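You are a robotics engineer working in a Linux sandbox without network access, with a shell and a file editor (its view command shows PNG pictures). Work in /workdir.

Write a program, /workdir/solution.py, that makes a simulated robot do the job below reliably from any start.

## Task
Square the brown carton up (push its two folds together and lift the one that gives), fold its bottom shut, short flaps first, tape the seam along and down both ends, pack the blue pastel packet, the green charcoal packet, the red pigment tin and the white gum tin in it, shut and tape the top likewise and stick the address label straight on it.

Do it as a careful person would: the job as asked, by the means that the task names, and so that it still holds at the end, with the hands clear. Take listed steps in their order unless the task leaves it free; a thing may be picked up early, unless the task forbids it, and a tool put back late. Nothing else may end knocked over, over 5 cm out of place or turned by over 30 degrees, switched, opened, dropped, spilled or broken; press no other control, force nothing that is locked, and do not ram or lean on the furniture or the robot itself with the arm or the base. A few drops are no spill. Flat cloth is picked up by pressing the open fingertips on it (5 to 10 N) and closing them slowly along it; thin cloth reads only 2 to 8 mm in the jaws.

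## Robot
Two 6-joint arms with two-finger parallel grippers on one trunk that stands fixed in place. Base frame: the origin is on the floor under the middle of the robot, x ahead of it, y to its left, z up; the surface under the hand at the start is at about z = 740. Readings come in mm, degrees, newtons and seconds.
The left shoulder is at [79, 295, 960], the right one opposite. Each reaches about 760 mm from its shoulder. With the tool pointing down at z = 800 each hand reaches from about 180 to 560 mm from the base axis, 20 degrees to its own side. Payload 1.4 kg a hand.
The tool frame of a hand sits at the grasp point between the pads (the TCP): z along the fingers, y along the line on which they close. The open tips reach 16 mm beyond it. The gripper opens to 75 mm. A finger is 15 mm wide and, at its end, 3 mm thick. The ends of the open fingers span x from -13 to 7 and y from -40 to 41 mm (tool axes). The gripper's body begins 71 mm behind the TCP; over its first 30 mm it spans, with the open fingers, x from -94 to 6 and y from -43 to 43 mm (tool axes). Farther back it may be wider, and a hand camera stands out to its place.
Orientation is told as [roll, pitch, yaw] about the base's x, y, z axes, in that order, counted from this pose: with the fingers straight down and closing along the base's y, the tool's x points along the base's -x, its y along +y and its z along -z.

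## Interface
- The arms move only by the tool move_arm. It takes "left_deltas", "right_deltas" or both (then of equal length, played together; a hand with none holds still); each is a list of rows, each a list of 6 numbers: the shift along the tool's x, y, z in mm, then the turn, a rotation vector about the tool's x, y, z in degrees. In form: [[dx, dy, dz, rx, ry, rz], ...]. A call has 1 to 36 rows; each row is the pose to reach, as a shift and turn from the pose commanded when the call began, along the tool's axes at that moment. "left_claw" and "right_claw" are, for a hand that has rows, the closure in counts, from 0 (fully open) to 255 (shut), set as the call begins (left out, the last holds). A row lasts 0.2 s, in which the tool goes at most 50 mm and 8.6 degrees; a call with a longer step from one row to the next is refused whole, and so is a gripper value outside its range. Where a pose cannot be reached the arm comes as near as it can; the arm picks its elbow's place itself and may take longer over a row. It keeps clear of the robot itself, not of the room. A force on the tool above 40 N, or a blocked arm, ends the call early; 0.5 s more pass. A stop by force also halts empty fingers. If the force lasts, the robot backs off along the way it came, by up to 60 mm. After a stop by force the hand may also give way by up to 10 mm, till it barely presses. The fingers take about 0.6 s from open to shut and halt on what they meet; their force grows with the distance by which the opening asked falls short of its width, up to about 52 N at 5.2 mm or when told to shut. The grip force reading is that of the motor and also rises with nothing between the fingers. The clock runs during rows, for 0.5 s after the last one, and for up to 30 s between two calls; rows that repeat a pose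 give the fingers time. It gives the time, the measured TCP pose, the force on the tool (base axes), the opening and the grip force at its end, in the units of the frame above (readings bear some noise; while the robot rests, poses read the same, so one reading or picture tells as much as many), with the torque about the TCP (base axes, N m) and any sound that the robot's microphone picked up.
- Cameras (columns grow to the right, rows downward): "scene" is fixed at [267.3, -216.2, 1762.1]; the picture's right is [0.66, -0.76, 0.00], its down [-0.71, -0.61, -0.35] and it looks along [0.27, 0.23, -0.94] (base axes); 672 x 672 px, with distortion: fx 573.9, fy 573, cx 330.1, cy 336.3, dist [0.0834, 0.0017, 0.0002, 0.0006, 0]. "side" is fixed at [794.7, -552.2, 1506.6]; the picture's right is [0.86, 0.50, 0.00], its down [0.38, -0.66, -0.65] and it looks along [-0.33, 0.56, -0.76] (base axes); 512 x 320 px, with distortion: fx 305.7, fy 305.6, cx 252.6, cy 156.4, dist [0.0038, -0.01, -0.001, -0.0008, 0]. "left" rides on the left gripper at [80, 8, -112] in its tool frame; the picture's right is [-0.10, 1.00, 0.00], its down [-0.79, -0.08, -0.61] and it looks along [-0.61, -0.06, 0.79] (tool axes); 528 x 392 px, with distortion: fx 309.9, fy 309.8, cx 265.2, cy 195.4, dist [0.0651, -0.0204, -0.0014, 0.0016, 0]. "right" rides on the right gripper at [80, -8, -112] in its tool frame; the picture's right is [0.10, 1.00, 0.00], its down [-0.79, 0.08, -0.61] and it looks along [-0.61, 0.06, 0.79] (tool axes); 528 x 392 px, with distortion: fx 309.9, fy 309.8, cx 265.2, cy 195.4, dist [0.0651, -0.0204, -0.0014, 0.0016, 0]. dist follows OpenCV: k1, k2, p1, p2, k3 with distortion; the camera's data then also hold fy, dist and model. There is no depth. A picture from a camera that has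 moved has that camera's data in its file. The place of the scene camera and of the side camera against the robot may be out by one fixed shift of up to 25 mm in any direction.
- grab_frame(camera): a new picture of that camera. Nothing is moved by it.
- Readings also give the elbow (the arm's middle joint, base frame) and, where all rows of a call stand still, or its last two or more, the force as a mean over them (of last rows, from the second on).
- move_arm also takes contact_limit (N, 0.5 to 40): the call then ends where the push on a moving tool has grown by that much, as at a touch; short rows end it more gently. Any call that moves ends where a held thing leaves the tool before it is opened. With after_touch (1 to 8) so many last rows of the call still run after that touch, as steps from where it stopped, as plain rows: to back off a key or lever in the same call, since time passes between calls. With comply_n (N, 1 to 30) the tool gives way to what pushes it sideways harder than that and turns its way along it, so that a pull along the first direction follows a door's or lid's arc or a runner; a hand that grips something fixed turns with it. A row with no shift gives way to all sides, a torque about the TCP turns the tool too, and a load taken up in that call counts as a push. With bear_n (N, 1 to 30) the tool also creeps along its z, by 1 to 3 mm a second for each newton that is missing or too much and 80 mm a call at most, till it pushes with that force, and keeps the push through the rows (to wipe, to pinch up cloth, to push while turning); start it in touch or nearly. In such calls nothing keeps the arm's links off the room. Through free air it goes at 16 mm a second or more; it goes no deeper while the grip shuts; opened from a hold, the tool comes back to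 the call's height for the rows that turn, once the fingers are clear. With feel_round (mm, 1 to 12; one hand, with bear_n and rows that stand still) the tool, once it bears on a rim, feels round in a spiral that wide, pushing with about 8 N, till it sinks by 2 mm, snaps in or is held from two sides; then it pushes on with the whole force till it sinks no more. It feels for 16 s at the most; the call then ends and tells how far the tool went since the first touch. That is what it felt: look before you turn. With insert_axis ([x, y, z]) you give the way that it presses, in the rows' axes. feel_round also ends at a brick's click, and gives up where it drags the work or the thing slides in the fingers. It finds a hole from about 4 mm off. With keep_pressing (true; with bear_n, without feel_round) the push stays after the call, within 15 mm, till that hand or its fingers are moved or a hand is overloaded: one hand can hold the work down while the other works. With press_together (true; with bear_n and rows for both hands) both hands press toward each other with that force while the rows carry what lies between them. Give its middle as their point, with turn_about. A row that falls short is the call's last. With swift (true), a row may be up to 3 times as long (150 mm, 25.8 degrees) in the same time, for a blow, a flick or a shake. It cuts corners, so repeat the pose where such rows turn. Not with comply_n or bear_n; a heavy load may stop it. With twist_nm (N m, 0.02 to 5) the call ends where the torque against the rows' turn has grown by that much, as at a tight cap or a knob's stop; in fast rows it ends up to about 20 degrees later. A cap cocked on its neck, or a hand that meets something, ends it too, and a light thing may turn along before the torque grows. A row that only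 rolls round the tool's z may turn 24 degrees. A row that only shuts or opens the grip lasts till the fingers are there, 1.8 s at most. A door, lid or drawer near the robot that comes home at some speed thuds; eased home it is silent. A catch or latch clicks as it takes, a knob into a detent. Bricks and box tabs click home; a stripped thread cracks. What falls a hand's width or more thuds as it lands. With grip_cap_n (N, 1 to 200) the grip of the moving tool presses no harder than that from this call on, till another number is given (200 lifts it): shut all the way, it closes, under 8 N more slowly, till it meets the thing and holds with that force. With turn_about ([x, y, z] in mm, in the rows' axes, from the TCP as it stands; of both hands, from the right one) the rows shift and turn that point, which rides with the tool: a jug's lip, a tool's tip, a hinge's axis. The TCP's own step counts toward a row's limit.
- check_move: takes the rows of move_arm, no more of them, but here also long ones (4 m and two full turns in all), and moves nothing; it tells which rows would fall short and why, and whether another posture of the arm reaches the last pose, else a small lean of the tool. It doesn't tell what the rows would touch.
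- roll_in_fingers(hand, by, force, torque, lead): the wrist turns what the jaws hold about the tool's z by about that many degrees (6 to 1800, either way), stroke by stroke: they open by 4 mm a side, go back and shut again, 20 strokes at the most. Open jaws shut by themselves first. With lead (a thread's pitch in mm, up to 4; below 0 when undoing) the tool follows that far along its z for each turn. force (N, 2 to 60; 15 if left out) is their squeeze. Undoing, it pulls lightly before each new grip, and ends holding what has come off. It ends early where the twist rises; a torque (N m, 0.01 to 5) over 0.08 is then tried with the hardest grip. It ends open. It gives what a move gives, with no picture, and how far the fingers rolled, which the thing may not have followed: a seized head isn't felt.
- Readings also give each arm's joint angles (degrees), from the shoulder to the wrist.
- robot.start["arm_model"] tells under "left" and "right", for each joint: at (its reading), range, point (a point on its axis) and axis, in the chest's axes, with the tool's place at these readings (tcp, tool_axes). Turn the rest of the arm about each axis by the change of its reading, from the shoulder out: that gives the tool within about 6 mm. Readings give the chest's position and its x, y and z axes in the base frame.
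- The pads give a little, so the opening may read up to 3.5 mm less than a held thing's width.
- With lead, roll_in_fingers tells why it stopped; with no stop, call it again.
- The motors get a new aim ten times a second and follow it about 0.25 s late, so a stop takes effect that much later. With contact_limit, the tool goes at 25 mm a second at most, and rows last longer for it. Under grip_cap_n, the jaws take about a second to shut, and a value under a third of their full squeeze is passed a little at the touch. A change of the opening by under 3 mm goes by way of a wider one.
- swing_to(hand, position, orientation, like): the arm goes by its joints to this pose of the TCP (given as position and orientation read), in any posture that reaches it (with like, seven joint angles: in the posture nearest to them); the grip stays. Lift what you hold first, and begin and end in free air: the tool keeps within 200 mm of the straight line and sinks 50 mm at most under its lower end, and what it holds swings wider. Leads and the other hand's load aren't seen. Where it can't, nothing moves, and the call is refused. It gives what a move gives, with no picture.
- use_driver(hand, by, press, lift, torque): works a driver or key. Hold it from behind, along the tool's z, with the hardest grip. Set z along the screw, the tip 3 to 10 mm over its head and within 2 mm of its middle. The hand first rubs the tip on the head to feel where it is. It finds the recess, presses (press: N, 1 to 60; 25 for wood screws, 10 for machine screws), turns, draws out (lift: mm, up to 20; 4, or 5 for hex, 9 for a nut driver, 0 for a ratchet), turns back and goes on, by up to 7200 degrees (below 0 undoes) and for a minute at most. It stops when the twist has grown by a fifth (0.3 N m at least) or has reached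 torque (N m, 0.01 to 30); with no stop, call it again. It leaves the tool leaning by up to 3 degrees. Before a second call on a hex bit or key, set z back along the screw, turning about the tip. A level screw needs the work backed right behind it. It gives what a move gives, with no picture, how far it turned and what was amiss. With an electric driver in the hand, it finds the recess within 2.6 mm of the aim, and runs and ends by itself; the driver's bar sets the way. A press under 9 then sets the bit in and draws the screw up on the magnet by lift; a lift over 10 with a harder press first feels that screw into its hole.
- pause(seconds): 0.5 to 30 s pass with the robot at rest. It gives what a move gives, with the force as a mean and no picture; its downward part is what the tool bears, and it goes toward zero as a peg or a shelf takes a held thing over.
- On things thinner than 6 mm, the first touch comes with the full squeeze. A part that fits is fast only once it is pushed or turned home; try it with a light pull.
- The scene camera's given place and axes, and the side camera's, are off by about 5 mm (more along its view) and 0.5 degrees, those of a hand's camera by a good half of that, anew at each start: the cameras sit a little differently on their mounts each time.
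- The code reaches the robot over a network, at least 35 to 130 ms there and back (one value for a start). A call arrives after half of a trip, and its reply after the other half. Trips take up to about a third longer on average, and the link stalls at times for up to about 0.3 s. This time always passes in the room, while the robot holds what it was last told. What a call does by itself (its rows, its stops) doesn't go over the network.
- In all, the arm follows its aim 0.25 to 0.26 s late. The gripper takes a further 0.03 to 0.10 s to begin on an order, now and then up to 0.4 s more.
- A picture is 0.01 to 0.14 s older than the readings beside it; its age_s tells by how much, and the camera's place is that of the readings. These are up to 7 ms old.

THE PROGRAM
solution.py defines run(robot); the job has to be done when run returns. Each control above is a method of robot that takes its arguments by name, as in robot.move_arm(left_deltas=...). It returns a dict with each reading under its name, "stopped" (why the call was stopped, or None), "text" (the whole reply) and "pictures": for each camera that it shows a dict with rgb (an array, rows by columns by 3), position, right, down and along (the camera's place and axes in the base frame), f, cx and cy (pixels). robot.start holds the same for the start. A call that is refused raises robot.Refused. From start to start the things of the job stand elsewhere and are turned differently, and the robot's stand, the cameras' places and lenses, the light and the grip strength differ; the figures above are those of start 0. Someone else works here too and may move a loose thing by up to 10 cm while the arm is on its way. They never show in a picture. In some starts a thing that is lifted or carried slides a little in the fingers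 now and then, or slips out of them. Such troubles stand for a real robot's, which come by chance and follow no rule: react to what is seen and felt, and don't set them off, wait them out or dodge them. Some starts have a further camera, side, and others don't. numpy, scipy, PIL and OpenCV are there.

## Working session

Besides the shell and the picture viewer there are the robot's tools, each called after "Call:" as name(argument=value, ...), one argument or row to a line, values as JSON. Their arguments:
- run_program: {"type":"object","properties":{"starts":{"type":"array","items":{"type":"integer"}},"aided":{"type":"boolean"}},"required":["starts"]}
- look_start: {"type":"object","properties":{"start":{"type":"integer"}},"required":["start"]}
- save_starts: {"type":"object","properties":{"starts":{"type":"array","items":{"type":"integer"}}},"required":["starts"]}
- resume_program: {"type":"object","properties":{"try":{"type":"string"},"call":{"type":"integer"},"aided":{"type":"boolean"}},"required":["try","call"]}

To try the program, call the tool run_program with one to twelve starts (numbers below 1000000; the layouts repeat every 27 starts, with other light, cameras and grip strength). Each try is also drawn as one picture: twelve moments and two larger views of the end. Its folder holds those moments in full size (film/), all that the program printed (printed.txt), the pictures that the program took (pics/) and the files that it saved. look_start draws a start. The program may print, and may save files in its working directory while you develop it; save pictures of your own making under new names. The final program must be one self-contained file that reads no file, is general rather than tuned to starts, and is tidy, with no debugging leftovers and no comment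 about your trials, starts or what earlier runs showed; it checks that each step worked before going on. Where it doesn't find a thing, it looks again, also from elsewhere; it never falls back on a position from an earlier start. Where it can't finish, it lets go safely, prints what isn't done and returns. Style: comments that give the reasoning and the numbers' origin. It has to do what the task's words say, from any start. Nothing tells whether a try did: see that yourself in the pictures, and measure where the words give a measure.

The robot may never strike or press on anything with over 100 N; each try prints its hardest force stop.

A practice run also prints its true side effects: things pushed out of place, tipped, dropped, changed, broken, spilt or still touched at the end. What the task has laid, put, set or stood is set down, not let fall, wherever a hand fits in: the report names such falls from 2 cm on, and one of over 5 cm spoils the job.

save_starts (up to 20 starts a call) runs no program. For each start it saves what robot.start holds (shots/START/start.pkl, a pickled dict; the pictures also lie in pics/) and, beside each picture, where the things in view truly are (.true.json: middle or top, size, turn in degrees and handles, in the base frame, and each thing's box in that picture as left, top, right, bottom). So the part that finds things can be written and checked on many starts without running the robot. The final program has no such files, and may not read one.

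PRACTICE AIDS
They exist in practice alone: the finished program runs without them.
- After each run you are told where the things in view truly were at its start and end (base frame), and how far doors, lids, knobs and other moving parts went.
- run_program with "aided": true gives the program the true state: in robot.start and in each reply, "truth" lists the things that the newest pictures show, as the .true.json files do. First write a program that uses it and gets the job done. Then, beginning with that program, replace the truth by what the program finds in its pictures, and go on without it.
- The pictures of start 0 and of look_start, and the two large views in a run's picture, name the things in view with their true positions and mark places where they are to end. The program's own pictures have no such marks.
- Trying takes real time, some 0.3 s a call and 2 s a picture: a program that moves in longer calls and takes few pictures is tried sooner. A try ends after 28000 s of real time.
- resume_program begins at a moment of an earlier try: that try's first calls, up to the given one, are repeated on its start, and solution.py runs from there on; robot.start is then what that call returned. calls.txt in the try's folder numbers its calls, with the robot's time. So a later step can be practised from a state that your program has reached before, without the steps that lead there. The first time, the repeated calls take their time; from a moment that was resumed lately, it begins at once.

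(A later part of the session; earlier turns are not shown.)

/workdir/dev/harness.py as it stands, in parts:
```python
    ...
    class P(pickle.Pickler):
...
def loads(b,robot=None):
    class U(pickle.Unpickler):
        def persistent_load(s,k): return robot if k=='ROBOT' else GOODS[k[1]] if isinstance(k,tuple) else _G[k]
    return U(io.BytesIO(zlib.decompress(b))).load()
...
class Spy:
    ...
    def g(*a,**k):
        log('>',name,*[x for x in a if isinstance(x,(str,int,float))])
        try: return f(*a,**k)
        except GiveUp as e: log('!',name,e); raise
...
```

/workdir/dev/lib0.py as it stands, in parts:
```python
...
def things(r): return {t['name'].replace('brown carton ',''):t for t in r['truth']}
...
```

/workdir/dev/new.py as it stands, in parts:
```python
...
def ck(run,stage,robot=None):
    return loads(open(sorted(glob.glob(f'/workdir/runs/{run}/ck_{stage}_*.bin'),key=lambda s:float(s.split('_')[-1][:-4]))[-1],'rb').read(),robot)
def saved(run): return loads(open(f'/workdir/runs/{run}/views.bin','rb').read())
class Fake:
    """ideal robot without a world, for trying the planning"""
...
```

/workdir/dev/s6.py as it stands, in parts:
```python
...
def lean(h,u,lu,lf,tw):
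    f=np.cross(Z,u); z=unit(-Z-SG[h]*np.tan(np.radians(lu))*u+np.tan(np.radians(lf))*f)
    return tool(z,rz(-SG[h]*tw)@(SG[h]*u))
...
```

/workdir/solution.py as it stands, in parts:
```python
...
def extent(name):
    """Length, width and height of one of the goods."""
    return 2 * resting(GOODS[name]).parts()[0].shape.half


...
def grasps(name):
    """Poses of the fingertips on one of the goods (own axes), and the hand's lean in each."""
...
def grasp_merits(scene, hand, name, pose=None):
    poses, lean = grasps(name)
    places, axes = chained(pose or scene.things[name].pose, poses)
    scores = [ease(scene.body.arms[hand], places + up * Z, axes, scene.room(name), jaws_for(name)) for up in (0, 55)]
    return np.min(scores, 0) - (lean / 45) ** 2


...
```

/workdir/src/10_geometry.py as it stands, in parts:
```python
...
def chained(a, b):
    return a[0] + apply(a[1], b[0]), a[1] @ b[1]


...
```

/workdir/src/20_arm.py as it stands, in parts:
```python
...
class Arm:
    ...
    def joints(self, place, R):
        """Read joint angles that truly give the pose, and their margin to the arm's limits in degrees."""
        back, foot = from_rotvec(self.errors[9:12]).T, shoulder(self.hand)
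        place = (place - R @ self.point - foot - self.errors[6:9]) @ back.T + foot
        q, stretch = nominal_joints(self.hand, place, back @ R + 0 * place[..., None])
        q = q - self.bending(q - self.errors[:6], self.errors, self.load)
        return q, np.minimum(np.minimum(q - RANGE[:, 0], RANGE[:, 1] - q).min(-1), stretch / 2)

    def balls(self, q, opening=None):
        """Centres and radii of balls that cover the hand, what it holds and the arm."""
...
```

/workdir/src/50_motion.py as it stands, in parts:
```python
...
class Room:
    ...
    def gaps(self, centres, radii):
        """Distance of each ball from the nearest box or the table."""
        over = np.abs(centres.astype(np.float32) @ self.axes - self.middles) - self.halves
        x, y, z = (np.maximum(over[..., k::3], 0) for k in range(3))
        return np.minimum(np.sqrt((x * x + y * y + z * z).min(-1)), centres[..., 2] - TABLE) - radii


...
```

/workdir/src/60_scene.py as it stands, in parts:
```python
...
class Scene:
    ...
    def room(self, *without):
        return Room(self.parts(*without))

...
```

Call:
run_program(
  starts=[44,51,52,53,27,29,30,31],
  aided=true,
)

```text
start 44: the program ran to its end; ended at 1492 s after 846 calls; force stops 0; side effects: none; picture: runs/071_start44/film.png
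truly, at the start (base frame, mm): brown carton middle [455.0, -165.0, 742.0], turned -90.0 degrees; blue pastel packet middle [432.0, 157.0, 752.0], turned 62.0 degrees; brown carton inside top [410.0, -165.0, 828.0], turned -90.0 degrees; green charcoal packet middle [313.0, 100.0, 751.0], turned 71.0 degrees; red pigment tin middle [536.0, 170.0, 761.0], turned -88.0 degrees; white gum tin middle [633.0, -43.0, 758.0], turned 91.0 degrees; address label middle [620.0, 55.0, 815.0], turned -90.0 degrees; brown carton front bottom flap middle [361.0, -165.0, 742.0], turned to 0.0 degrees (shut 90.0, open 0.0); brown carton left bottom flap middle [365.0, -130.0, 749.0], turned to 0.0 degrees (shut 90.0, open 0.0); brown carton back bottom flap middle [361.0, -335.0, 752.0], turned to 0.0 degrees (shut 90.0, open 0.0); brown carton left wall middle [455.0, -130.0, 749.0], turned to 2.0 degrees (shut 90.0, open 0.0); brown carton right bottom flap middle [365.0, -370.0, 745.0], turned to -0.0 degrees (shut 90.0, open 0.0); brown carton back wall middle [455.0, -335.0, 752.0], turned to 178.0 degrees (shut 90.0, open 0.0); brown carton right wall middle [455.0, -370.0, 745.0], turned to 2.0 degrees (shut 90.0, open 0.0); brown carton left top flap middle [545.0, -130.0, 749.0], turned to 0.0 degrees (shut 90.0, open 0.0); brown carton front top flap middle [549.0, -165.0, 742.0], turned to 0.0 degrees (shut 90.0, open 0.0)
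truly, at the end (base frame, mm): brown carton middle [575.0, -166.0, 792.0], turned -60.0 degrees; blue pastel packet middle [534.0, -208.0, 758.0], turned -56.0 degrees; brown carton inside top [500.0, -209.0, 748.0], turned -60.0 degrees; green charcoal packet middle [483.0, -243.0, 758.0], turned -59.0 degrees; red pigment tin middle [529.0, -197.0, 790.0], turned -149.0 degrees; white gum tin middle [474.0, -231.0, 787.0], turned 30.0 degrees; address label middle [464.0, -233.0, 845.0], turned -151.0 degrees; brown carton left top flap middle [462.0, -142.0, 829.0], turned to 103.6 degrees (shut 90.0, open 0.0); brown carton back top flap middle [465.0, -236.0, 843.0], turned to 89.8 degrees (shut 90.0, open 0.0); brown carton front top flap middle [537.0, -188.0, 843.0], turned to 90.0 degrees (shut 90.0, open 0.0); brown carton left wall middle [440.0, -107.0, 792.0], turned to 88.0 degrees (shut 90.0, open 0.0); brown carton back wall middle [427.0, -258.0, 792.0], turned to 92.0 degrees (shut 90.0, open 0.0); brown carton right top flap middle [539.0, -281.0, 839.0], turned to 89.7 degrees (shut 90.0, open 0.0); brown carton left bottom flap middle [463.0, -143.0, 745.0], turned to 89.7 degrees (shut 90.0, open 0.0); brown carton back bottom flap middle [465.0, -236.0, 742.0], turned to 90.0 degrees (shut 90.0, open 0.0); brown carton front bottom flap middle [537.0, -188.0, 742.0], turned to 90.0 degrees (shut 90.0, open 0.0)
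truly, parts that move: brown carton front bottom flap turns from 90 (shut) to 0 (open) degrees: 0 at the start, -3 to 90.6 on the way, 90 at the end; brown carton left bottom flap turns from 90 (shut) to 0 (open) degrees: 0 at the start, 0 to 169.9 on the way, 89.7 at the end; brown carton back bottom flap turns from 90 (shut) to 0 (open) degrees: 0 at the start, -22.7 to 90.5 on the way, 90 at the end; brown carton left wall turns from 90 (shut) to 0 (open) degrees: 2 at the start, 2 to 135 on the way, 88 at the end; brown carton right bottom flap turns from 90 (shut) to 0 (open) degrees: -0 at the start, -0 to 163.7 on the way, 89.7 at the end; brown carton back wall turns from 90 (shut) to 0 (open) degrees: 178 at the start, 45 to 178 on the way, 92 at the end; brown carton right wall turns from 90 (shut) to 0 (open) degrees: 2 at the start, 2 to 135 on the way, 88 at the end; brown carton left top flap turns from 90 (shut) to 0 (open) degrees: 0 at the start, 0 to 172 on the way, 103.6 at the end
the tape does not show all along the seam and down both ends; trying again

start 51: the program ran to its end; ended at 1433 s after 775 calls; force stops 0; side effects: none; picture: runs/071_start51/film.png
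truly, at the start (base frame, mm): brown carton middle [422.0, -66.0, 742.0], turned -76.0 degrees; blue pastel packet middle [485.0, 226.0, 752.0], turned 111.0 degrees; brown carton inside top [379.0, -77.0, 828.0], turned -76.0 degrees; green charcoal packet middle [371.0, 140.0, 751.0], turned -116.0 degrees; red pigment tin middle [594.0, 139.0, 761.0], turned -25.0 degrees; white gum tin middle [688.0, 16.0, 758.0], turned 163.0 degrees; address label middle [609.0, 274.0, 815.0], turned -74.0 degrees; brown carton left bottom flap middle [326.0, -54.0, 749.0], turned to 0.0 degrees (shut 90.0, open 0.0); brown carton front bottom flap middle [331.0, -89.0, 742.0], turned to 0.0 degrees (shut 90.0, open 0.0); brown carton left wall middle [414.0, -32.0, 749.0], turned to 2.0 degrees (shut 90.0, open 0.0); brown carton back bottom flap middle [372.0, -254.0, 752.0], turned to 0.0 degrees (shut 90.0, open 0.0); brown carton back wall middle [463.0, -231.0, 752.0], turned to 178.0 degrees (shut 90.0, open 0.0); brown carton right bottom flap middle [384.0, -287.0, 745.0], turned to -0.0 degrees (shut 90.0, open 0.0); brown carton left top flap middle [501.0, -11.0, 749.0], turned to 0.0 degrees (shut 90.0, open 0.0); brown carton front top flap middle [513.0, -44.0, 742.0], turned to 0.0 degrees (shut 90.0, open 0.0); brown carton right wall middle [471.0, -265.0, 745.0], turned to 2.0 degrees (shut 90.0, open 0.0)
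truly, at the end (base frame, mm): brown carton middle [527.0, -1.0, 792.0], turned -43.0 degrees; blue pastel packet middle [508.0, -46.0, 758.0], turned -40.0 degrees; brown carton inside top [468.0, -65.0, 748.0], turned -43.0 degrees; green charcoal packet middle [470.0, -96.0, 757.0], turned -39.0 degrees; red pigment tin middle [491.0, -36.0, 790.0], turned -69.0 degrees; white gum tin middle [448.0, -93.0, 785.0], turned 121.0 degrees; address label middle [445.0, -91.0, 845.0], turned -132.0 degrees; brown carton back top flap middle [443.0, -101.0, 843.0], turned to 90.0 degrees (shut 90.0, open 0.0); brown carton back wall middle [413.0, -132.0, 792.0], turned to 91.9 degrees (shut 90.0, open 0.0); brown carton right top flap middle [527.0, -121.0, 839.0], turned to 89.8 degrees (shut 90.0, open 0.0); brown carton left top flap middle [413.0, -12.0, 829.0], turned to 103.9 degrees (shut 90.0, open 0.0); brown carton front top flap middle [498.0, -33.0, 843.0], turned to 90.1 degrees (shut 90.0, open 0.0); brown carton back bottom flap middle [443.0, -101.0, 742.0], turned to 90.0 degrees (shut 90.0, open 0.0); brown carton right wall middle [560.0, -150.0, 792.0], turned to 88.1 degrees (shut 90.0, open 0.0); brown carton left wall middle [381.0, 16.0, 792.0], turned to 88.1 degrees (shut 90.0, open 0.0); brown carton left bottom flap middle [413.0, -12.0, 750.0], turned to 95.4 degrees (shut 90.0, open 0.0)
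truly, parts that move: brown carton left bottom flap turns from 90 (shut) to 0 (open) degrees: 0 at the start, 0 to 165.6 on the way, 95.4 at the end; brown carton front bottom flap turns from 90 (shut) to 0 (open) degrees: 0 at the start, -1.6 to 90.5 on the way, 90 at the end; brown carton left wall turns from 90 (shut) to 0 (open) degrees: 2 at the start, 2 to 135 on the way, 88.1 at the end; brown carton back bottom flap turns from 90 (shut) to 0 (open) degrees: 0 at the start, -21.5 to 90.5 on the way, 90 at the end; brown carton back wall turns from 90 (shut) to 0 (open) degrees: 178 at the start, 45 to 178 on the way, 91.9 at the end; brown carton right bottom flap turns from 90 (shut) to 0 (open) degrees: -0 at the start, -0 to 163.8 on the way, 89.7 at the end; brown carton left top flap turns from 90 (shut) to 0 (open) degrees: 0 at the start, 0 to 172 on the way, 103.9 at the end; brown carton front top flap turns from 90 (shut) to 0 (open) degrees: 0 at the start, -2.2 to 90.4 on the way, 90.1 at the end
the white tin was no longer in its place; trying again
the roller is not on the seam; trying again

start 52: the program ran to its end; ended at 1388 s after 771 calls; force stops 0; side effects: none; picture: runs/071_start52/film.png
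truly, at the start (base frame, mm): brown carton middle [407.0, -102.0, 742.0], turned -97.0 degrees; blue pastel packet middle [400.0, 126.0, 752.0], turned -97.0 degrees; brown carton inside top [363.0, -97.0, 828.0], turned -97.0 degrees; green charcoal packet middle [312.0, 226.0, 751.0], turned -106.0 degrees; red pigment tin middle [516.0, 79.0, 761.0], turned 12.0 degrees; white gum tin middle [564.0, 304.0, 758.0], turned -19.0 degrees; address label middle [597.0, 106.0, 815.0], turned -90.0 degrees; brown carton front bottom flap middle [314.0, -91.0, 742.0], turned to 0.0 degrees (shut 90.0, open 0.0); brown carton left bottom flap middle [322.0, -57.0, 749.0], turned to 0.0 degrees (shut 90.0, open 0.0); brown carton left wall middle [411.0, -67.0, 749.0], turned to 2.0 degrees (shut 90.0, open 0.0); brown carton back bottom flap middle [295.0, -260.0, 752.0], turned to 0.0 degrees (shut 90.0, open 0.0); brown carton back wall middle [388.0, -271.0, 752.0], turned to 178.0 degrees (shut 90.0, open 0.0); brown carton right bottom flap middle [295.0, -295.0, 745.0], turned to -0.0 degrees (shut 90.0, open 0.0); brown carton right wall middle [384.0, -306.0, 745.0], turned to 2.0 degrees (shut 90.0, open 0.0); brown carton left top flap middle [501.0, -77.0, 749.0], turned to 0.0 degrees (shut 90.0, open 0.0); brown carton front top flap middle [501.0, -113.0, 742.0], turned to 0.0 degrees (shut 90.0, open 0.0)
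truly, at the end (base frame, mm): brown carton middle [570.0, -99.0, 792.0], turned -51.0 degrees; blue pastel packet middle [534.0, -145.0, 759.0], turned 132.0 degrees; brown carton inside top [503.0, -154.0, 748.0], turned -51.0 degrees; green charcoal packet middle [488.0, -182.0, 758.0], turned -52.0 degrees; red pigment tin middle [531.0, -135.0, 792.0], turned -40.0 degrees; white gum tin middle [481.0, -178.0, 787.0], turned -73.0 degrees; address label middle [476.0, -176.0, 845.0], turned -140.0 degrees; brown carton back top flap middle [474.0, -186.0, 843.0], turned to 90.2 degrees (shut 90.0, open 0.0); brown carton back wall middle [440.0, -214.0, 792.0], turned to 92.3 degrees (shut 90.0, open 0.0); brown carton right top flap middle [555.0, -218.0, 833.0], turned to 98.7 degrees (shut 90.0, open 0.0); brown carton front top flap middle [537.0, -126.0, 843.0], turned to 90.2 degrees (shut 90.0, open 0.0); brown carton left top flap middle [456.0, -94.0, 834.0], turned to 97.5 degrees (shut 90.0, open 0.0); brown carton right wall middle [583.0, -250.0, 792.0], turned to 87.7 degrees (shut 90.0, open 0.0); brown carton back bottom flap middle [474.0, -186.0, 742.0], turned to 90.0 degrees (shut 90.0, open 0.0); brown carton right bottom flap middle [554.0, -218.0, 745.0], turned to 89.7 degrees (shut 90.0, open 0.0); brown carton left wall middle [428.0, -62.0, 792.0], turned to 87.7 degrees (shut 90.0, open 0.0)
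truly, parts that move: brown carton front bottom flap turns from 90 (shut) to 0 (open) degrees: 0 at the start, 0 to 90.5 on the way, 90 at the end; brown carton left bottom flap turns from 90 (shut) to 0 (open) degrees: 0 at the start, 0 to 162.8 on the way, 89.7 at the end; brown carton left wall turns from 90 (shut) to 0 (open) degrees: 2 at the start, 2 to 135 on the way, 87.7 at the end; brown carton back bottom flap turns from 90 (shut) to 0 (open) degrees: 0 at the start, -22 to 90.5 on the way, 90 at the end; brown carton back wall turns from 90 (shut) to 0 (open) degrees: 178 at the start, 45 to 178 on the way, 92.3 at the end; brown carton right bottom flap turns from 90 (shut) to 0 (open) degrees: -0 at the start, -0 to 167.6 on the way, 89.7 at the end; brown carton right wall turns from 90 (shut) to 0 (open) degrees: 2 at the start, 2 to 135 on the way, 87.7 at the end; brown carton left top flap turns from 90 (shut) to 0 (open) degrees: 0 at the start, 0 to 161.5 on the way, 97.5 at the end
the red tin was no longer in its place; trying again

start 53: the program ran to its end; ended at 1321 s after 714 calls; force stops 0; side effects: none; picture: runs/071_start53/film.png
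truly, at the start (base frame, mm): brown carton middle [404.0, -208.0, 742.0], turned -67.0 degrees; blue pastel packet middle [415.0, -5.0, 752.0], turned -87.0 degrees; brown carton inside top [363.0, -226.0, 828.0], turned -67.0 degrees; green charcoal packet middle [314.0, 44.0, 751.0], turned -86.0 degrees; red pigment tin middle [604.0, 138.0, 761.0], turned -66.0 degrees; white gum tin middle [503.0, 18.0, 758.0], turned 99.0 degrees; address label middle [630.0, -23.0, 815.0], turned -108.0 degrees; brown carton left bottom flap middle [307.0, -211.0, 749.0], turned to 0.0 degrees (shut 90.0, open 0.0); brown carton front bottom flap middle [317.0, -245.0, 742.0], turned to 0.0 degrees (shut 90.0, open 0.0); brown carton left wall middle [390.0, -176.0, 749.0], turned to 2.0 degrees (shut 90.0, open 0.0); brown carton back bottom flap middle [384.0, -401.0, 752.0], turned to 0.0 degrees (shut 90.0, open 0.0); brown carton back wall middle [471.0, -364.0, 752.0], turned to 178.0 degrees (shut 90.0, open 0.0); brown carton left top flap middle [473.0, -140.0, 749.0], turned to 0.0 degrees (shut 90.0, open 0.0); brown carton right bottom flap middle [402.0, -432.0, 745.0], turned to -0.0 degrees (shut 90.0, open 0.0); brown carton front top flap middle [490.0, -171.0, 742.0], turned to 0.0 degrees (shut 90.0, open 0.0); brown carton right wall middle [485.0, -397.0, 745.0], turned to 2.0 degrees (shut 90.0, open 0.0)
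truly, at the end (base frame, mm): brown carton middle [498.0, -205.0, 792.0], turned -63.0 degrees; blue pastel packet middle [457.0, -243.0, 758.0], turned -61.0 degrees; brown carton inside top [421.0, -244.0, 748.0], turned -63.0 degrees; green charcoal packet middle [395.0, -266.0, 758.0], turned -61.0 degrees; red pigment tin middle [454.0, -232.0, 790.0], turned -127.0 degrees; white gum tin middle [392.0, -265.0, 787.0], turned 37.0 degrees; address label middle [391.0, -264.0, 845.0], turned -152.0 degrees; brown carton left top flap middle [387.0, -176.0, 834.0], turned to 97.1 degrees (shut 90.0, open 0.0); brown carton back top flap middle [384.0, -269.0, 843.0], turned to 90.3 degrees (shut 90.0, open 0.0); brown carton left wall middle [366.0, -138.0, 792.0], turned to 88.2 degrees (shut 90.0, open 0.0); brown carton front top flap middle [459.0, -224.0, 843.0], turned to 90.2 degrees (shut 90.0, open 0.0); brown carton back wall middle [346.0, -288.0, 792.0], turned to 91.8 degrees (shut 90.0, open 0.0); brown carton left bottom flap middle [387.0, -176.0, 745.0], turned to 89.7 degrees (shut 90.0, open 0.0); brown carton right top flap middle [457.0, -318.0, 832.0], turned to 99.9 degrees (shut 90.0, open 0.0); brown carton back bottom flap middle [384.0, -269.0, 742.0], turned to 90.0 degrees (shut 90.0, open 0.0); brown carton front bottom flap middle [459.0, -224.0, 742.0], turned to 90.0 degrees (shut 90.0, open 0.0)
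truly, parts that move: brown carton left bottom flap turns from 90 (shut) to 0 (open) degrees: 0 at the start, 0 to 165.1 on the way, 89.7 at the end; brown carton front bottom flap turns from 90 (shut) to 0 (open) degrees: 0 at the start, -10.6 to 90.5 on the way, 90 at the end; brown carton left wall turns from 90 (shut) to 0 (open) degrees: 2 at the start, 2 to 135 on the way, 88.2 at the end; brown carton back bottom flap turns from 90 (shut) to 0 (open) degrees: 0 at the start, -29.7 to 90.7 on the way, 90 at the end; brown carton back wall turns from 90 (shut) to 0 (open) degrees: 178 at the start, 45 to 178 on the way, 91.8 at the end; brown carton left top flap turns from 90 (shut) to 0 (open) degrees: 0 at the start, 0 to 160.9 on the way, 97.1 at the end; brown carton right bottom flap turns from 90 (shut) to 0 (open) degrees: -0 at the start, -0 to 170.6 on the way, 89.7 at the end; brown carton front top flap turns from 90 (shut) to 0 (open) degrees: 0 at the start, -1.1 to 90.5 on the way, 90.2 at the end

start 27: the program ran to its end; ended at 494 s after 245 calls; force stops 0; side effects: none; picture: runs/071_start27/film.png
truly, at the start (base frame, mm): brown carton middle [450.0, -11.0, 742.0], turned -94.0 degrees; blue pastel packet middle [522.0, 183.0, 752.0], turned 84.0 degrees; brown carton inside top [405.0, -9.0, 828.0], turned -94.0 degrees; green charcoal packet middle [449.0, 226.0, 751.0], turned -95.0 degrees; red pigment tin middle [548.0, 316.0, 761.0], turned -129.0 degrees; white gum tin middle [680.0, 86.0, 758.0], turned 86.0 degrees; address label middle [644.0, 208.0, 815.0], turned -85.0 degrees; brown carton front bottom flap middle [356.0, -5.0, 742.0], turned to 0.0 degrees (shut 90.0, open 0.0); brown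 carton left bottom flap middle [362.0, 29.0, 749.0], turned to 0.0 degrees (shut 90.0, open 0.0); brown carton back bottom flap middle [345.0, -175.0, 752.0], turned to 0.0 degrees (shut 90.0, open 0.0); brown carton right bottom flap middle [347.0, -210.0, 745.0], turned to -0.0 degrees (shut 90.0, open 0.0); brown carton left wall middle [452.0, 24.0, 749.0], turned to 2.0 degrees (shut 90.0, open 0.0); brown carton back wall middle [439.0, -181.0, 752.0], turned to 178.0 degrees (shut 90.0, open 0.0); brown carton right wall middle [437.0, -216.0, 745.0], turned to 2.0 degrees (shut 90.0, open 0.0); brown carton left top flap middle [542.0, 18.0, 749.0], turned to 0.0 degrees (shut 90.0, open 0.0); brown carton front top flap middle [543.0, -17.0, 742.0], turned to 0.0 degrees (shut 90.0, open 0.0)
truly, at the end (base frame, mm): brown carton middle [450.0, -11.0, 742.0], turned -94.0 degrees; blue pastel packet middle [359.0, 424.0, 752.0], turned 165.0 degrees; brown carton inside top [405.0, -9.0, 828.0], turned -94.0 degrees; green charcoal packet middle [457.0, 462.0, 751.0], turned -44.0 degrees; red pigment tin middle [486.0, 351.0, 761.0], turned -144.0 degrees; white gum tin middle [743.0, 93.0, 758.0], turned 83.0 degrees; address label middle [644.0, 208.0, 815.0], turned -85.0 degrees; red tape gun middle [474.0, -436.0, 769.0], turned 10.0 degrees; brown carton right bottom flap middle [347.0, -210.0, 745.0], turned to -0.0 degrees (shut 90.0, open 0.0); brown carton back bottom flap middle [345.0, -175.0, 752.0], turned to 0.0 degrees (shut 90.0, open 0.0); brown carton left bottom flap middle [362.0, 29.0, 749.0], turned to 0.0 degrees (shut 90.0, open 0.0); brown carton left wall middle [452.0, 24.0, 749.0], turned to 2.0 degrees (shut 90.0, open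 0.0); brown carton right wall middle [437.0, -216.0, 745.0], turned to 2.0 degrees (shut 90.0, open 0.0); brown carton front bottom flap middle [356.0, -5.0, 742.0], turned to 0.0 degrees (shut 90.0, open 0.0); label feeder middle [670.0, 210.0, 777.0], turned -85.0 degrees; brown carton left top flap middle [542.0, 18.0, 749.0], turned to 0.0 degrees (shut 90.0, open 0.0)
truly, parts that move: brown carton front bottom flap turns from 90 (shut) to 0 (open) degrees: 0 at the start, 0 to 0 on the way, 0 at the end; brown carton left bottom flap turns from 90 (shut) to 0 (open) degrees: 0 at the start, 0 to 0 on the way, 0 at the end; brown carton back bottom flap turns from 90 (shut) to 0 (open) degrees: 0 at the start, 0 to 0 on the way, 0 at the end; brown carton right bottom flap turns from 90 (shut) to 0 (open) degrees: -0 at the start, -0 to -0 on the way, -0 at the end; brown carton left wall turns from 90 (shut) to 0 (open) degrees: 2 at the start, 2 to 2 on the way, 2 at the end; brown carton back wall turns from 90 (shut) to 0 (open) degrees: 178 at the start, 178 to 178 on the way, 178 at the end; brown carton right wall turns from 90 (shut) to 0 (open) degrees: 2 at the start, 2 to 2 on the way, 2 at the end; brown carton left top flap turns from 90 (shut) to 0 (open) degrees: 0 at the start, 0 to 0 on the way, 0 at the end
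the white tin was not found; trying again
the white tin is not in the fingers; trying again
the white tin was not found; trying again
the white tin was not found; trying again
the white tin is out of reach; trying again
the white tin is out of reach; trying again
the white tin is out of reach; trying again
the white tin is out of reach; trying again
the white tin is out of reach; trying again
the white tin is out of reach; trying again
the white tin is out of reach; trying again
the white tin is out of reach; trying again
the white tin is out of reach; trying again
the white tin is out of reach; trying again
the white tin is out of reach; trying again
the white tin is out of reach; trying again
FAILED at 494.1 <run_path>.GiveUp: the white tin is out of reach

start 29: the program ran to its end; ended at 1288 s after 701 calls; force stops 0; side effects: none; picture: runs/071_start29/film.png
truly, at the start (base frame, mm): brown carton middle [508.0, -55.0, 742.0], turned -80.0 degrees; blue pastel packet middle [513.0, 327.0, 752.0], turned -171.0 degrees; brown carton inside top [464.0, -62.0, 828.0], turned -80.0 degrees; green charcoal packet middle [446.0, 189.0, 751.0], turned 68.0 degrees; red pigment tin middle [552.0, 238.0, 761.0], turned -94.0 degrees; white gum tin middle [530.0, 159.0, 758.0], turned 63.0 degrees; address label middle [641.0, 187.0, 815.0], turned -104.0 degrees; brown carton left bottom flap middle [413.0, -35.0, 749.0], turned to 0.0 degrees (shut 90.0, open 0.0); brown carton front bottom flap middle [415.0, -71.0, 742.0], turned to 0.0 degrees (shut 90.0, open 0.0); brown carton left wall middle [502.0, -20.0, 749.0], turned to 2.0 degrees (shut 90.0, open 0.0); brown carton back bottom flap middle [444.0, -238.0, 752.0], turned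 to 0.0 degrees (shut 90.0, open 0.0); brown carton right bottom flap middle [454.0, -272.0, 745.0], turned to -0.0 degrees (shut 90.0, open 0.0); label feeder middle [667.0, 181.0, 777.0], turned -104.0 degrees; brown carton back wall middle [537.0, -222.0, 752.0], turned to 178.0 degrees (shut 90.0, open 0.0); brown carton left top flap middle [591.0, -5.0, 749.0], turned to 0.0 degrees (shut 90.0, open 0.0); brown carton front top flap middle [600.0, -39.0, 742.0], turned to 0.0 degrees (shut 90.0, open 0.0)
truly, at the end (base frame, mm): brown carton middle [536.0, 4.0, 792.0], turned -42.0 degrees; blue pastel packet middle [515.0, -45.0, 758.0], turned 139.0 degrees; brown carton inside top [478.0, -61.0, 748.0], turned -42.0 degrees; green charcoal packet middle [464.0, -90.0, 758.0], turned -42.0 degrees; red pigment tin middle [501.0, -33.0, 790.0], turned -140.0 degrees; white gum tin middle [458.0, -91.0, 787.0], turned 23.0 degrees; address label middle [452.0, -92.0, 845.0], turned -131.0 degrees; brown carton left top flap middle [423.0, -9.0, 834.0], turned to 97.2 degrees (shut 90.0, open 0.0); brown carton back top flap middle [454.0, -98.0, 843.0], turned to 90.4 degrees (shut 90.0, open 0.0); brown carton front top flap middle [507.0, -29.0, 843.0], turned to 90.2 degrees (shut 90.0, open 0.0); brown carton left wall middle [390.0, 18.0, 792.0], turned to 87.7 degrees (shut 90.0, open 0.0); brown carton back wall middle [425.0, -130.0, 792.0], turned to 92.3 degrees (shut 90.0, open 0.0); brown carton left bottom flap middle [423.0, -9.0, 745.0], turned to 89.7 degrees (shut 90.0, open 0.0); brown carton back bottom flap middle [454.0, -98.0, 742.0], turned to 90.0 degrees (shut 90.0, open 0.0); brown carton front bottom flap middle [507.0, -29.0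, 742.0], turned to 90.0 degrees (shut 90.0, open 0.0); brown carton right wall middle [571.0, -145.0, 792.0], turned to 87.7 degrees (shut 90.0, open 0.0)
truly, parts that move: brown carton left bottom flap turns from 90 (shut) to 0 (open) degrees: 0 at the start, 0 to 160.1 on the way, 89.7 at the end; brown carton front bottom flap turns from 90 (shut) to 0 (open) degrees: 0 at the start, -1.7 to 90.4 on the way, 90 at the end; brown carton left wall turns from 90 (shut) to 0 (open) degrees: 2 at the start, 2 to 135 on the way, 87.7 at the end; brown carton back bottom flap turns from 90 (shut) to 0 (open) degrees: 0 at the start, -23.1 to 90.5 on the way, 90 at the end; brown carton right bottom flap turns from 90 (shut) to 0 (open) degrees: -0 at the start, -0 to 167.1 on the way, 89.7 at the end; brown carton back wall turns from 90 (shut) to 0 (open) degrees: 178 at the start, 45 to 178 on the way, 92.3 at the end; brown carton left top flap turns from 90 (shut) to 0 (open) degrees: 0 at the start, 0 to 160.8 on the way, 97.2 at the end; brown carton front top flap turns from 90 (shut) to 0 (open) degrees: 0 at the start, -0.8 to 90.4 on the way, 90.2 at the end

start 30: the program ran to its end; ended at 860 s after 476 calls; force stops 0; side effects: none; picture: runs/071_start30/film.png
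truly, at the start (base frame, mm): brown carton middle [459.0, -98.0, 742.0], turned -93.0 degrees; blue pastel packet middle [471.0, 99.0, 752.0], turned 3.0 degrees; brown carton inside top [415.0, -96.0, 828.0], turned -93.0 degrees; green charcoal packet middle [336.0, 248.0, 751.0], turned -19.0 degrees; red pigment tin middle [568.0, 267.0, 761.0], turned 103.0 degrees; white gum tin middle [444.0, 240.0, 758.0], turned 175.0 degrees; address label middle [620.0, 155.0, 815.0], turned -90.0 degrees; brown carton front bottom flap middle [365.0, -94.0, 742.0], turned to 0.0 degrees (shut 90.0, open 0.0); brown carton left bottom flap middle [371.0, -59.0, 749.0], turned to 0.0 degrees (shut 90.0, open 0.0); brown carton back bottom flap middle [357.0, -263.0, 752.0], turned to 0.0 degrees (shut 90.0, open 0.0); brown carton left wall middle [461.0, -63.0, 749.0], turned to 2.0 degrees (shut 90.0, open 0.0); brown carton right bottom flap middle [359.0, -298.0, 745.0], turned to -0.0 degrees (shut 90.0, open 0.0); brown carton back wall middle [451.0, -268.0, 752.0], turned to 178.0 degrees (shut 90.0, open 0.0); brown carton left top flap middle [551.0, -67.0, 749.0], turned to 0.0 degrees (shut 90.0, open 0.0); brown carton front top flap middle [553.0, -103.0, 742.0], turned to 0.0 degrees (shut 90.0, open 0.0); brown carton back top flap middle [544.0, -272.0, 752.0], turned to 0.0 degrees (shut 90.0, open 0.0)
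truly, at the end (base frame, mm): brown carton middle [511.0, 9.0, 792.0], turned -87.0 degrees; blue pastel packet middle [458.0, -10.0, 758.0], turned -85.0 degrees; brown carton inside top [425.0, 4.0, 748.0], turned -87.0 degrees; green charcoal packet middle [394.0, -18.0, 758.0], turned -87.0 degrees; red pigment tin middle [454.0, 4.0, 791.0], turned 14.0 degrees; white gum tin middle [444.0, 240.0, 758.0], turned 175.0 degrees; address label middle [620.0, 155.0, 815.0], turned -90.0 degrees; brown carton right top flap middle [432.0, -122.0, 882.0], turned to -1.4 degrees (shut 90.0, open 0.0); brown carton back top flap middle [339.0, -8.0, 886.0], turned to 0.6 degrees (shut 90.0, open 0.0); brown carton left top flap middle [418.0, 122.0, 882.0], turned to 0.8 degrees (shut 90.0, open 0.0); brown carton right wall middle [432.0, -121.0, 792.0], turned to 87.7 degrees (shut 90.0, open 0.0); brown carton back wall middle [338.0, -8.0, 792.0], turned to 92.3 degrees (shut 90.0, open 0.0); brown carton left wall middle [418.0, 122.0, 792.0], turned to 87.7 degrees (shut 90.0, open 0.0); brown carton right bottom flap middle [428.0, -78.0, 746.0], turned to 90.0 degrees (shut 90.0, open 0.0)
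truly, parts that move: brown carton front bottom flap turns from 90 (shut) to 0 (open) degrees: 0 at the start, -2.1 to 90.5 on the way, 90.3 at the end; brown carton left bottom flap turns from 90 (shut) to 0 (open) degrees: 0 at the start, 0 to 164 on the way, 90 at the end; brown carton back bottom flap turns from 90 (shut) to 0 (open) degrees: 0 at the start, -29.7 to 90.5 on the way, 90.2 at the end; brown carton left wall turns from 90 (shut) to 0 (open) degrees: 2 at the start, 2 to 135 on the way, 87.7 at the end; brown carton right bottom flap turns from 90 (shut) to 0 (open) degrees: -0 at the start, -0 to 164.3 on the way, 90 at the end; brown carton back wall turns from 90 (shut) to 0 (open) degrees: 178 at the start, 45 to 178 on the way, 92.3 at the end; brown carton left top flap turns from 90 (shut) to 0 (open) degrees: 0 at the start, 0 to 0.9 on the way, 0.8 at the end; brown carton front top flap turns from 90 (shut) to 0 (open) degrees: 0 at the start, -1.5 to 12.9 on the way, -1.4 at the end
the left hand cannot reach [438. -11. 832.]; trying again
the red tin was not found; trying again
no free way for the left and right hand; trying again
no free way for the left and right hand; trying again
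no free way for the left and right hand; trying again
no free way for the left and right hand; trying again
no free way for the left and right hand; trying again
no free way for the left and right hand; trying again
no free way for the left and right hand; trying again
no free way for the left and right hand; trying again
no free way for the left and right hand; trying again
no free way for the left and right hand; trying again
no free way for the left and right hand; trying again
no free way for the left and right hand; trying again
no free way for the left and right hand; trying again
FAILED at 860.4 <run_path>.GiveUp: no free way for the left and right hand

start 31: the program ran to its end; ended at 1361 s after 733 calls; force stops 1, the hardest at 40 N; side effects: none; picture: runs/071_start31/film.png
truly, at the start (base frame, mm): brown carton middle [355.0, -145.0, 742.0], turned -89.0 degrees; blue pastel packet middle [486.0, 71.0, 752.0], turned -93.0 degrees; brown carton inside top [310.0, -146.0, 828.0], turned -89.0 degrees; green charcoal packet middle [288.0, 132.0, 751.0], turned 124.0 degrees; red pigment tin middle [557.0, -44.0, 761.0], turned 37.0 degrees; white gum tin middle [394.0, 92.0, 758.0], turned -105.0 degrees; address label middle [606.0, 139.0, 815.0], turned -104.0 degrees; brown carton back wall middle [359.0, -314.0, 752.0], turned to 178.0 degrees (shut 90.0, open 0.0); brown carton left wall middle [354.0, -110.0, 749.0], turned to 2.0 degrees (shut 90.0, open 0.0); brown carton front top flap middle [449.0, -143.0, 742.0], turned to 0.0 degrees (shut 90.0, open 0.0); brown carton back top flap middle [452.0, -312.0, 752.0], turned to 0.0 degrees (shut 90.0, open 0.0); brown carton front bottom flap middle [261.0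, -147.0, 742.0], turned to 0.0 degrees (shut 90.0, open 0.0); brown carton left top flap middle [444.0, -108.0, 749.0], turned to 0.0 degrees (shut 90.0, open 0.0); brown carton back bottom flap middle [265.0, -316.0, 752.0], turned to 0.0 degrees (shut 90.0, open 0.0); brown carton left bottom flap middle [264.0, -111.0, 749.0], turned to 0.0 degrees (shut 90.0, open 0.0); red tape gun middle [424.0, -536.0, 769.0], turned 10.0 degrees
truly, at the end (base frame, mm): brown carton middle [522.0, -17.0, 792.0], turned -39.0 degrees; blue pastel packet middle [499.0, -70.0, 758.0], turned -37.0 degrees; brown carton inside top [467.0, -84.0, 748.0], turned -39.0 degrees; green charcoal packet middle [463.0, -116.0, 758.0], turned 141.0 degrees; red pigment tin middle [490.0, -61.0, 790.0], turned -2.0 degrees; white gum tin middle [452.0, -116.0, 787.0], turned -147.0 degrees; address label middle [450.0, -110.0, 845.0], turned -128.0 degrees; brown carton back top flap middle [444.0, -122.0, 843.0], turned to 90.2 degrees (shut 90.0, open 0.0); brown carton back wall middle [416.0, -156.0, 792.0], turned to 92.2 degrees (shut 90.0, open 0.0); brown carton left top flap middle [409.0, -35.0, 831.0], turned to 100.4 degrees (shut 90.0, open 0.0); brown carton right top flap middle [529.0, -138.0, 833.0], turned to 98.4 degrees (shut 90.0, open 0.0); brown carton front top flap middle [494.0, -51.0, 843.0], turned to 90.2 degrees (shut 90.0, open 0.0); brown carton left wall middle [375.0, -9.0, 792.0], turned to 87.8 degrees (shut 90.0, open 0.0); brown carton back bottom flap middle [444.0, -122.0, 742.0], turned to 90.0 degrees (shut 90.0, open 0.0); brown carton right wall middle [563.0, -164.0, 792.0], turned to 87.8 degrees (shut 90.0, open 0.0); brown carton left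 bottom flap middle [409.0, -35.0, 745.0], turned to 89.7 degrees (shut 90.0, open 0.0)
truly, parts that move: brown carton back wall turns from 90 (shut) to 0 (open) degrees: 178 at the start, 45 to 178 on the way, 92.2 at the end; brown carton left wall turns from 90 (shut) to 0 (open) degrees: 2 at the start, 2 to 135 on the way, 87.8 at the end; brown carton front top flap turns from 90 (shut) to 0 (open) degrees: 0 at the start, -1.2 to 90.5 on the way, 90.2 at the end; brown carton back top flap turns from 90 (shut) to 0 (open) degrees: 0 at the start, -2.5 to 90.5 on the way, 90.2 at the end; brown carton front bottom flap turns from 90 (shut) to 0 (open) degrees: 0 at the start, 0 to 90.5 on the way, 90 at the end; brown carton left top flap turns from 90 (shut) to 0 (open) degrees: 0 at the start, 0 to 166.6 on the way, 100.4 at the end; brown carton back bottom flap turns from 90 (shut) to 0 (open) degrees: 0 at the start, -22.1 to 90.5 on the way, 90 at the end; brown carton left bottom flap turns from 90 (shut) to 0 (open) degrees: 0 at the start, 0 to 167.6 on the way, 89.7 at the end
the white tin was no longer in its place; trying again
the white tin was no longer in its place; trying again
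a move was stopped: stopped in row 9 (left hand): the force on the tool passed its limit at 40 N (the readings are from after the stop); the commanded pose is now the measured one; trying again
```

```bash
cd /workdir; grep -av "share 0.00" runs/071_start27/log.txt | cut -c1-150 | head -70; awk '$1>60&&$1<330' runs/071_start27/moves.txt | grep -v "look" | cut -c1-120 | tail -42
```

```text
61.1 fit 18 share 0.82 [441.6 -13.1 740. ] -93.9 moved [-0.4  6.9  0. ] [2. 0. 0. 0. 0. 0. 0. 0. 0.]
61.1 fit 18 share 0.85 [ 616.9 -471.8  769. ] 9.0 moved [-5.1  8.2  0. ] 
61.1 fit 18 share 0.90 [644.1 198.8 815. ] -85.6 moved [-1.9 -1.2  0. ] 
61.1 fit 18 share 0.74 [522.8 175.  740. ] 83.6 moved [ 0.8 -1.   0. ] 
61.1 fit 18 share 0.78 [450. 219. 740.] 83.9 moved [ 0. -1.  0.] 
61.1 fit 18 share 0.66 [551.7 309.1 740. ] 0.0 moved [1.7 1.1 0. ] 
89.7 > recover
153.0 fit 18 share 0.82 [448.3 -17.6 740. ] -94.3 moved [-1.7  2.4  0. ] [2. 0. 0. 0. 0. 0. 0. 0. 0.]
153.0 fit 18 share 0.78 [ 620.8 -468.7  769. ] 9.5 moved [-5.2 -0.7  0. ] 
153.0 fit 18 share 0.94 [645.4 200.4 815. ] -85.4 moved [-0.6  0.4  0. ] 
153.0 fit 18 share 0.77 [524.1 175.6 740. ] 83.9 moved [ 2.1 -0.4  0. ] 
153.0 fit 18 share 0.80 [452.2 219.6 740. ] 84.1 moved [-1.8 -0.4  0. ] 
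153.0 fit 18 share 0.69 [551.9 309.5 740. ] 0.0 moved [1.9 1.5 0. ] 
153.0 fit 18 share 0.68 [681.1  78.5 740. ] 0.0 moved [3.1 2.5 0. ] 
153.0 fit 18 share 0.82 [449.7 -17.4 740. ] -94.2 moved [1.3 0.2 0. ] [2. 0. 0. 0. 0. 0. 0. 0. 0.]
153.0 == checkpoint 00
153.0 find the things | c 444,-93,730 hd -93 up -44,0,90 lw=2
153.0 > shift_good left green packet
171.6 fit 1 share 0.88 [451.9 222.3 740. ] 84.4 moved [-0.4  2.7  0. ] 
193.9 > shift_good left blue packet
201.3 fit 1 share 0.92 [523.3 175.  740. ] 83.5 moved [-0.8 -0.6  0. ] 
223.8 > shift_good left red tin
227.2 fit 1 share 0.74 [552.  309.1 740. ] 0.0 moved [ 0.1 -0.5  0. ] 
247.4 > shift_good left white tin
251.6 fit 1 share 0.63 [681.7  77.8 740. ] 0.0 moved [ 0.6 -0.7  0. ] 
263.7 ! shift_good the white tin is not in the fingers
263.7 > recover
301.9 ! recover the white tin was not found
301.9 > recover
345.3 ! recover the white tin was not found
345.3 > recover
365.9 fit 3 share 0.76 [746.5  81.8 740. ] 0.0 moved [ 0.5 -6.2  0. ] 
365.9 > draw_near white tin
365.9 ! draw_near the white tin is out of reach
365.9 > recover
377.1 > draw_near white tin
377.1 ! draw_near the white tin is out of reach
377.1 > recover
387.7 > draw_near white tin
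387.7 ! draw_near the white tin is out of reach
387.7 > recover
398.5 > draw_near white tin
398.5 ! draw_near the white tin is out of reach
398.5 > recover
409.2 > draw_near white tin
409.2 ! draw_near the white tin is out of reach
409.2 > recover
419.7 > draw_near white tin
419.7 ! draw_near the white tin is out of reach
419.7 > recover
430.4 > draw_near white tin
430.4 ! draw_near the white tin is out of reach
430.4 > recover
441.2 > draw_near white tin
441.2 ! draw_near the white tin is out of reach
441.2 > recover
451.9 > draw_near white tin
451.9 ! draw_near the white tin is out of reach
451.9 > recover
462.9 > draw_near white tin
462.9 ! draw_near the white tin is out of reach
462.9 > recover
473.5 > draw_near white tin
473.5 ! draw_near the white tin is out of reach
473.5 > recover
484.2 > draw_near white tin
484.2 ! draw_near the white tin is out of reach
484.2 > recover
494.1 STOP None [('right hand out of reach, approached as far as the arm can', "row 3 (row 3: the arm would meet the robot's body; short by 5.0 mm and
494.1 > draw_near white tin
217.8 settle<set_down L 359,423,759 e 0,2,0 F 0,1,-2 ft 3,1,-2 o 54 lag 13 q3 99;
218.9 settle<set_down L 360,420,758 e 2,0,-1 F 0,0,-2 ft 2,0,-3 o 54 lag 11 q3 99;
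220.1 set_down<shift_good L 363,420,744 e 5,-1,-1 F -2,0,-7 ft 0,0,4 o 54 lag 11 q3 99;
222.4 grip<set_down L 364,419,745 e 5,-1,0 F -2,1,-8 ft 0,0,-1 o 66 lag 13 q3 99;
223.8 set_down<shift_good L 361,420,795 e 3,-1,4 F 0,0,1 ft 0,0,-2 o 66 lag 12 q3 96;
227.2 travel<take L 550,308,811 e -2,-2,0 F 0,-1,1 ft -9,-1,-1 o 72 lag 10 q3 49;
228.5 take<shift_good L 552,308,793 e 0,-1,-1 F 0,-1,-4 ft -1,0,1 o 72 lag 17 q3 51;
229.5 settle<take L 552,311,792 e 0,2,-2 F 0,-1,-2 ft -6,0,-1 o 72 lag 9 q3 50;
230.5 settle<take L 554,308,797 e 2,-1,3 F 1,-1,-2 ft 8,1,0 o 72 lag 17 q3 50;
231.5 settle<take L 550,310,789 e -2,1,-5 F 0,-1,-4 ft 0,0,2 o 72 lag 15 q3 52;
233.2 take<shift_good L 548,310,753 e -4,1,-3 F 0,-1,-4 ft 0,0,1 o 72 lag 17 q3 56;
236.0 grip<take L 549,310,750 e -3,1,-6 F 0,0,-3 ft -2,0,3 o 47 lag 15 q3 56;
237.4 take<shift_good L 550,310,770 e -2,1,-2 F -1,0,4 ft 1,1,-3 o 47 lag 26 q3 54;
239.3 carry_low<shift_good L 487,352,770 e -3,2,-2 F 0,1,2 ft 6,0,-1 o 47 lag 15 q3 77;
240.1 set_down<shift_good L 488,353,765 e -2,3,-3 F 0,1,-2 ft 0,0,2 o 47 lag 14 q3 77;
241.1 settle<set_down L 486,348,766 e -4,-2,-2 F 0,1,4 ft -6,-1,0 o 47 lag 4 q3 77;
242.2 settle<set_down L 492,353,767 e 2,3,-1 F 0,1,5 ft 0,-1,-2 o 47 lag 27 q3 77;
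243.2 settle<set_down L 488,348,769 e -2,-2,1 F 0,1,6 ft -1,0,-3 o 47 lag 24 q3 77;
244.4 set_down<shift_good L 488,348,752 e -2,-2,-3 F 0,0,-2 ft 1,0,2 o 47 lag 12 q3 78;
245.8 grip<set_down L 488,348,752 e -2,-2,-3 F 0,0,-2 ft -1,0,1 o 61 lag 11 q3 78;
247.4 set_down<shift_good L 492,348,806 e 2,-2,5 F 0,1,4 ft 0,0,-2 o 61 lag 19 q3 73;
251.6 travel<take L 691,79,808 e 4,1,3 F -1,0,2 ft -7,4,1 o 66 lag 11 q3 47;
252.7 take<shift_good L 687,79,785 e -1,2,-3 F 2,-1,-2 ft 0,0,2 o 66 lag 20 q3 49;
253.8 settle<take L 685,76,786 e -3,-1,-2 F 1,-1,-2 ft -9,4,0 o 66 lag 18 q3 47;
255.0 settle<take L 690,77,790 e 2,1,2 F -1,0,2 ft 6,-1,-2 o 66 lag 28 q3 48;
256.2 settle<take L 686,77,785 e -2,0,-3 F -1,0,0 ft -8,4,2 o 66 lag 17 q3 48;
257.9 take<shift_good L 692,70,757 e 4,-7,7 F 7,-2,-9 ft 0,-1,4 o 66 lag 33 q3 49;
262.3 grip<take L 687,71,746 e -1,-6,-4 F 4,-2,-6 ft -5,1,2 o 0 lag 20 q3 50;
263.7 take<shift_good L 687,70,769 e -1,-6,3 F -3,1,4 ft 0,0,-3 o 0 lag 30 q3 48;
264.9 draw_back<recover L 684,70,764 e -3,0,-4 F -2,0,1 ft -7,2,0 o 0 lag 16 q3 48; R 269,-548,1088 e -2,1,1 F -2,2,3 ft
266.4 grip<draw_back L 683,69,764 e -4,-1,-5 F -1,0,1 ft -7,3,2 o 15 lag 15 q3 48;
267.6 grip<draw_back R 269,-547,1089 e -2,1,2 F -2,2,2 ft -1,0,-3 o 75 lag 9 q3 93;
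270.0 draw_back<recover L 689,63,916 e -8,1,-1 F -1,0,1 ft 8,-3,2 o 15 lag 17 q3 52; R 232,-509,1136 e -4,0,-3 F -1,2,0 
271.6 grip<recover L 689,63,915 e -9,1,-2 F -1,0,1 ft 8,-2,0 o 75 lag 18 q3 52;
273.1 travel<hunt R 276,-554,1076 e 2,-3,1 F 1,-1,-1 ft -2,3,-3 o 75 lag 13 q3 95;
294.4 travel<hunt L 279,554,1084 e -2,-2,1 F 1,0,-2 ft -2,-3,-3 o 75 lag 3 q3 95;
303.4 draw_back<recover L 279,551,1083 e -1,-2,0 F 0,0,-1 ft -2,-3,-2 o 75 lag 3 q3 94; R 500,-425,949 e -1,-2,0 F 1,0,-
304.6 grip<draw_back L 279,551,1083 e -1,-3,0 F 0,0,-1 ft -2,-2,-3 o 75 lag 2 q3 94;
305.8 grip<draw_back R 500,-424,949 e -1,-2,0 F 0,0,-2 ft 7,2,0 o 75 lag 9 q3 68;
308.0 draw_back<recover L 246,510,1136 e 0,-4,-2 F -1,-1,1 ft 1,-1,3 o 75 lag 8 q3 98; R 477,-426,1042 e 0,0,1 F 1,-1,-2
309.2 grip<recover L 246,510,1135 e 0,-4,-2 F -1,-1,1 ft 1,1,1 o 75 lag 8 q3 98;
314.1 travel<hunt R 275,-554,1076 e 1,-2,1 F 0,1,1 ft 1,-1,3 o 75 lag 3 q3 95;
```

```bash
cd /workdir && cat dev/pic.py; cat > dev/t14.py <<'E'
exec(open('/workdir/dev/new.py').read())
s=ck('071_start27','00',Fake(0)); V,T=saved('071_start27')
o=[loads(b) for t,n,b in V if 251<t<252][0]; s.things=o[3]; a=s.body.arms['left']; a.errors=o[1]['left']; print(a.errors)
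m=grasp_merits(s,'left','white tin'); k=m.argmax(); P,lean=grasps('white tin'); print(m[k],lean[k],P[0][k],P[1][k], extent('white tin'))
pl,ax=chained(s.things['white tin'].pose,(P[0][k],P[1][k])); q=a.joints(pl,ax)[0]; print(q,o[0].q); C,r=a.balls(q,66); g=s.room('white tin').gaps(C,r); i=np.argsort(g)[:6]; print(i,g[i],C[i],len(C))
print(grasp_merits(s,'right','white tin').max())
E
python dev/t14.py; W=440 python dev/pic.py 071_start27:251:300
```

```text
import sys,glob,cv2,numpy as np,os
# pic.py RUN:t0:t1[:cams] ...  pictures between two times
ims=[]; W=int(os.environ.get('W',440))
if os.path.exists('/workdir/v/a.png'): os.remove('/workdir/v/a.png')
for a in sys.argv[1:]:
    r,t0,t1,*c=a.split(':'); d=glob.glob(f'/workdir/runs/{r}')[0]
    f=sorted([x for x in glob.glob(d+'/pics/*.png') if not x.split('/')[-1].startswith('000')],key=lambda x:int(x.split('/')[-1].split('_')[0]))
    T=[float(l.split()[1]) for l in open(d+'/calls.txt') if 'grab' in l][-len(f):]
    for x,t in zip(f,T):
        if float(t0)<=t<=float(t1) and x.split('_')[-1][0] in (c[0] if c else 'lr'):
            i=cv2.imread(x); i=cv2.resize(i[:320] if 'scene' not in x else i[130:537],(W,W*320//528),interpolation=cv2.INTER_AREA); cv2.putText(i,'%.0f %s'%(t,x.split('_')[-1][0]),(3,14),0,.5,(0,255,255),1); ims.append(i)
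ims=ims[:12]; c=min(1320//W,len(ims)); ims+=[0*ims[0]]*(-len(ims)%c); cv2.imwrite('/workdir/v/a.png',np.vstack([np.hstack(ims[i:i+c]) for i in range(0,len(ims),c)]))
[ 0.91  1.32  0.27  0.92  1.47  0.18  5.2  -3.33 -3.74  0.13 -1.41 -0.04  3.55 -1.25  0.55  0.21  0.2  -0.22  0.03 -0.18  0.24  0.09]
-1.9782763853620167 45 [ 6.27 -1.11 10.  ] [[-0.7   0.17  0.7 ]
 [ 0.12  0.98 -0.12]
 [-0.71  0.   -0.71]] [42. 42. 36.]
[20.15 71.59 49.81 13.24 95.95  8.16] [19.9 66.5 47.2 20.  96.1  8.2]
[ 0 27  3  2  4 25] [ 5.32  5.5   6.99  6.99 11.1  11.45] [[680.58  43.06 754.94]
 [656.52 126.51 794.54]
 [687.86 112.86 749.99]
 [675.71  43.92 749.99]
 [681.8   41.83 770.5 ]
 [678.81 122.58 817.17]] 57
-inf
```

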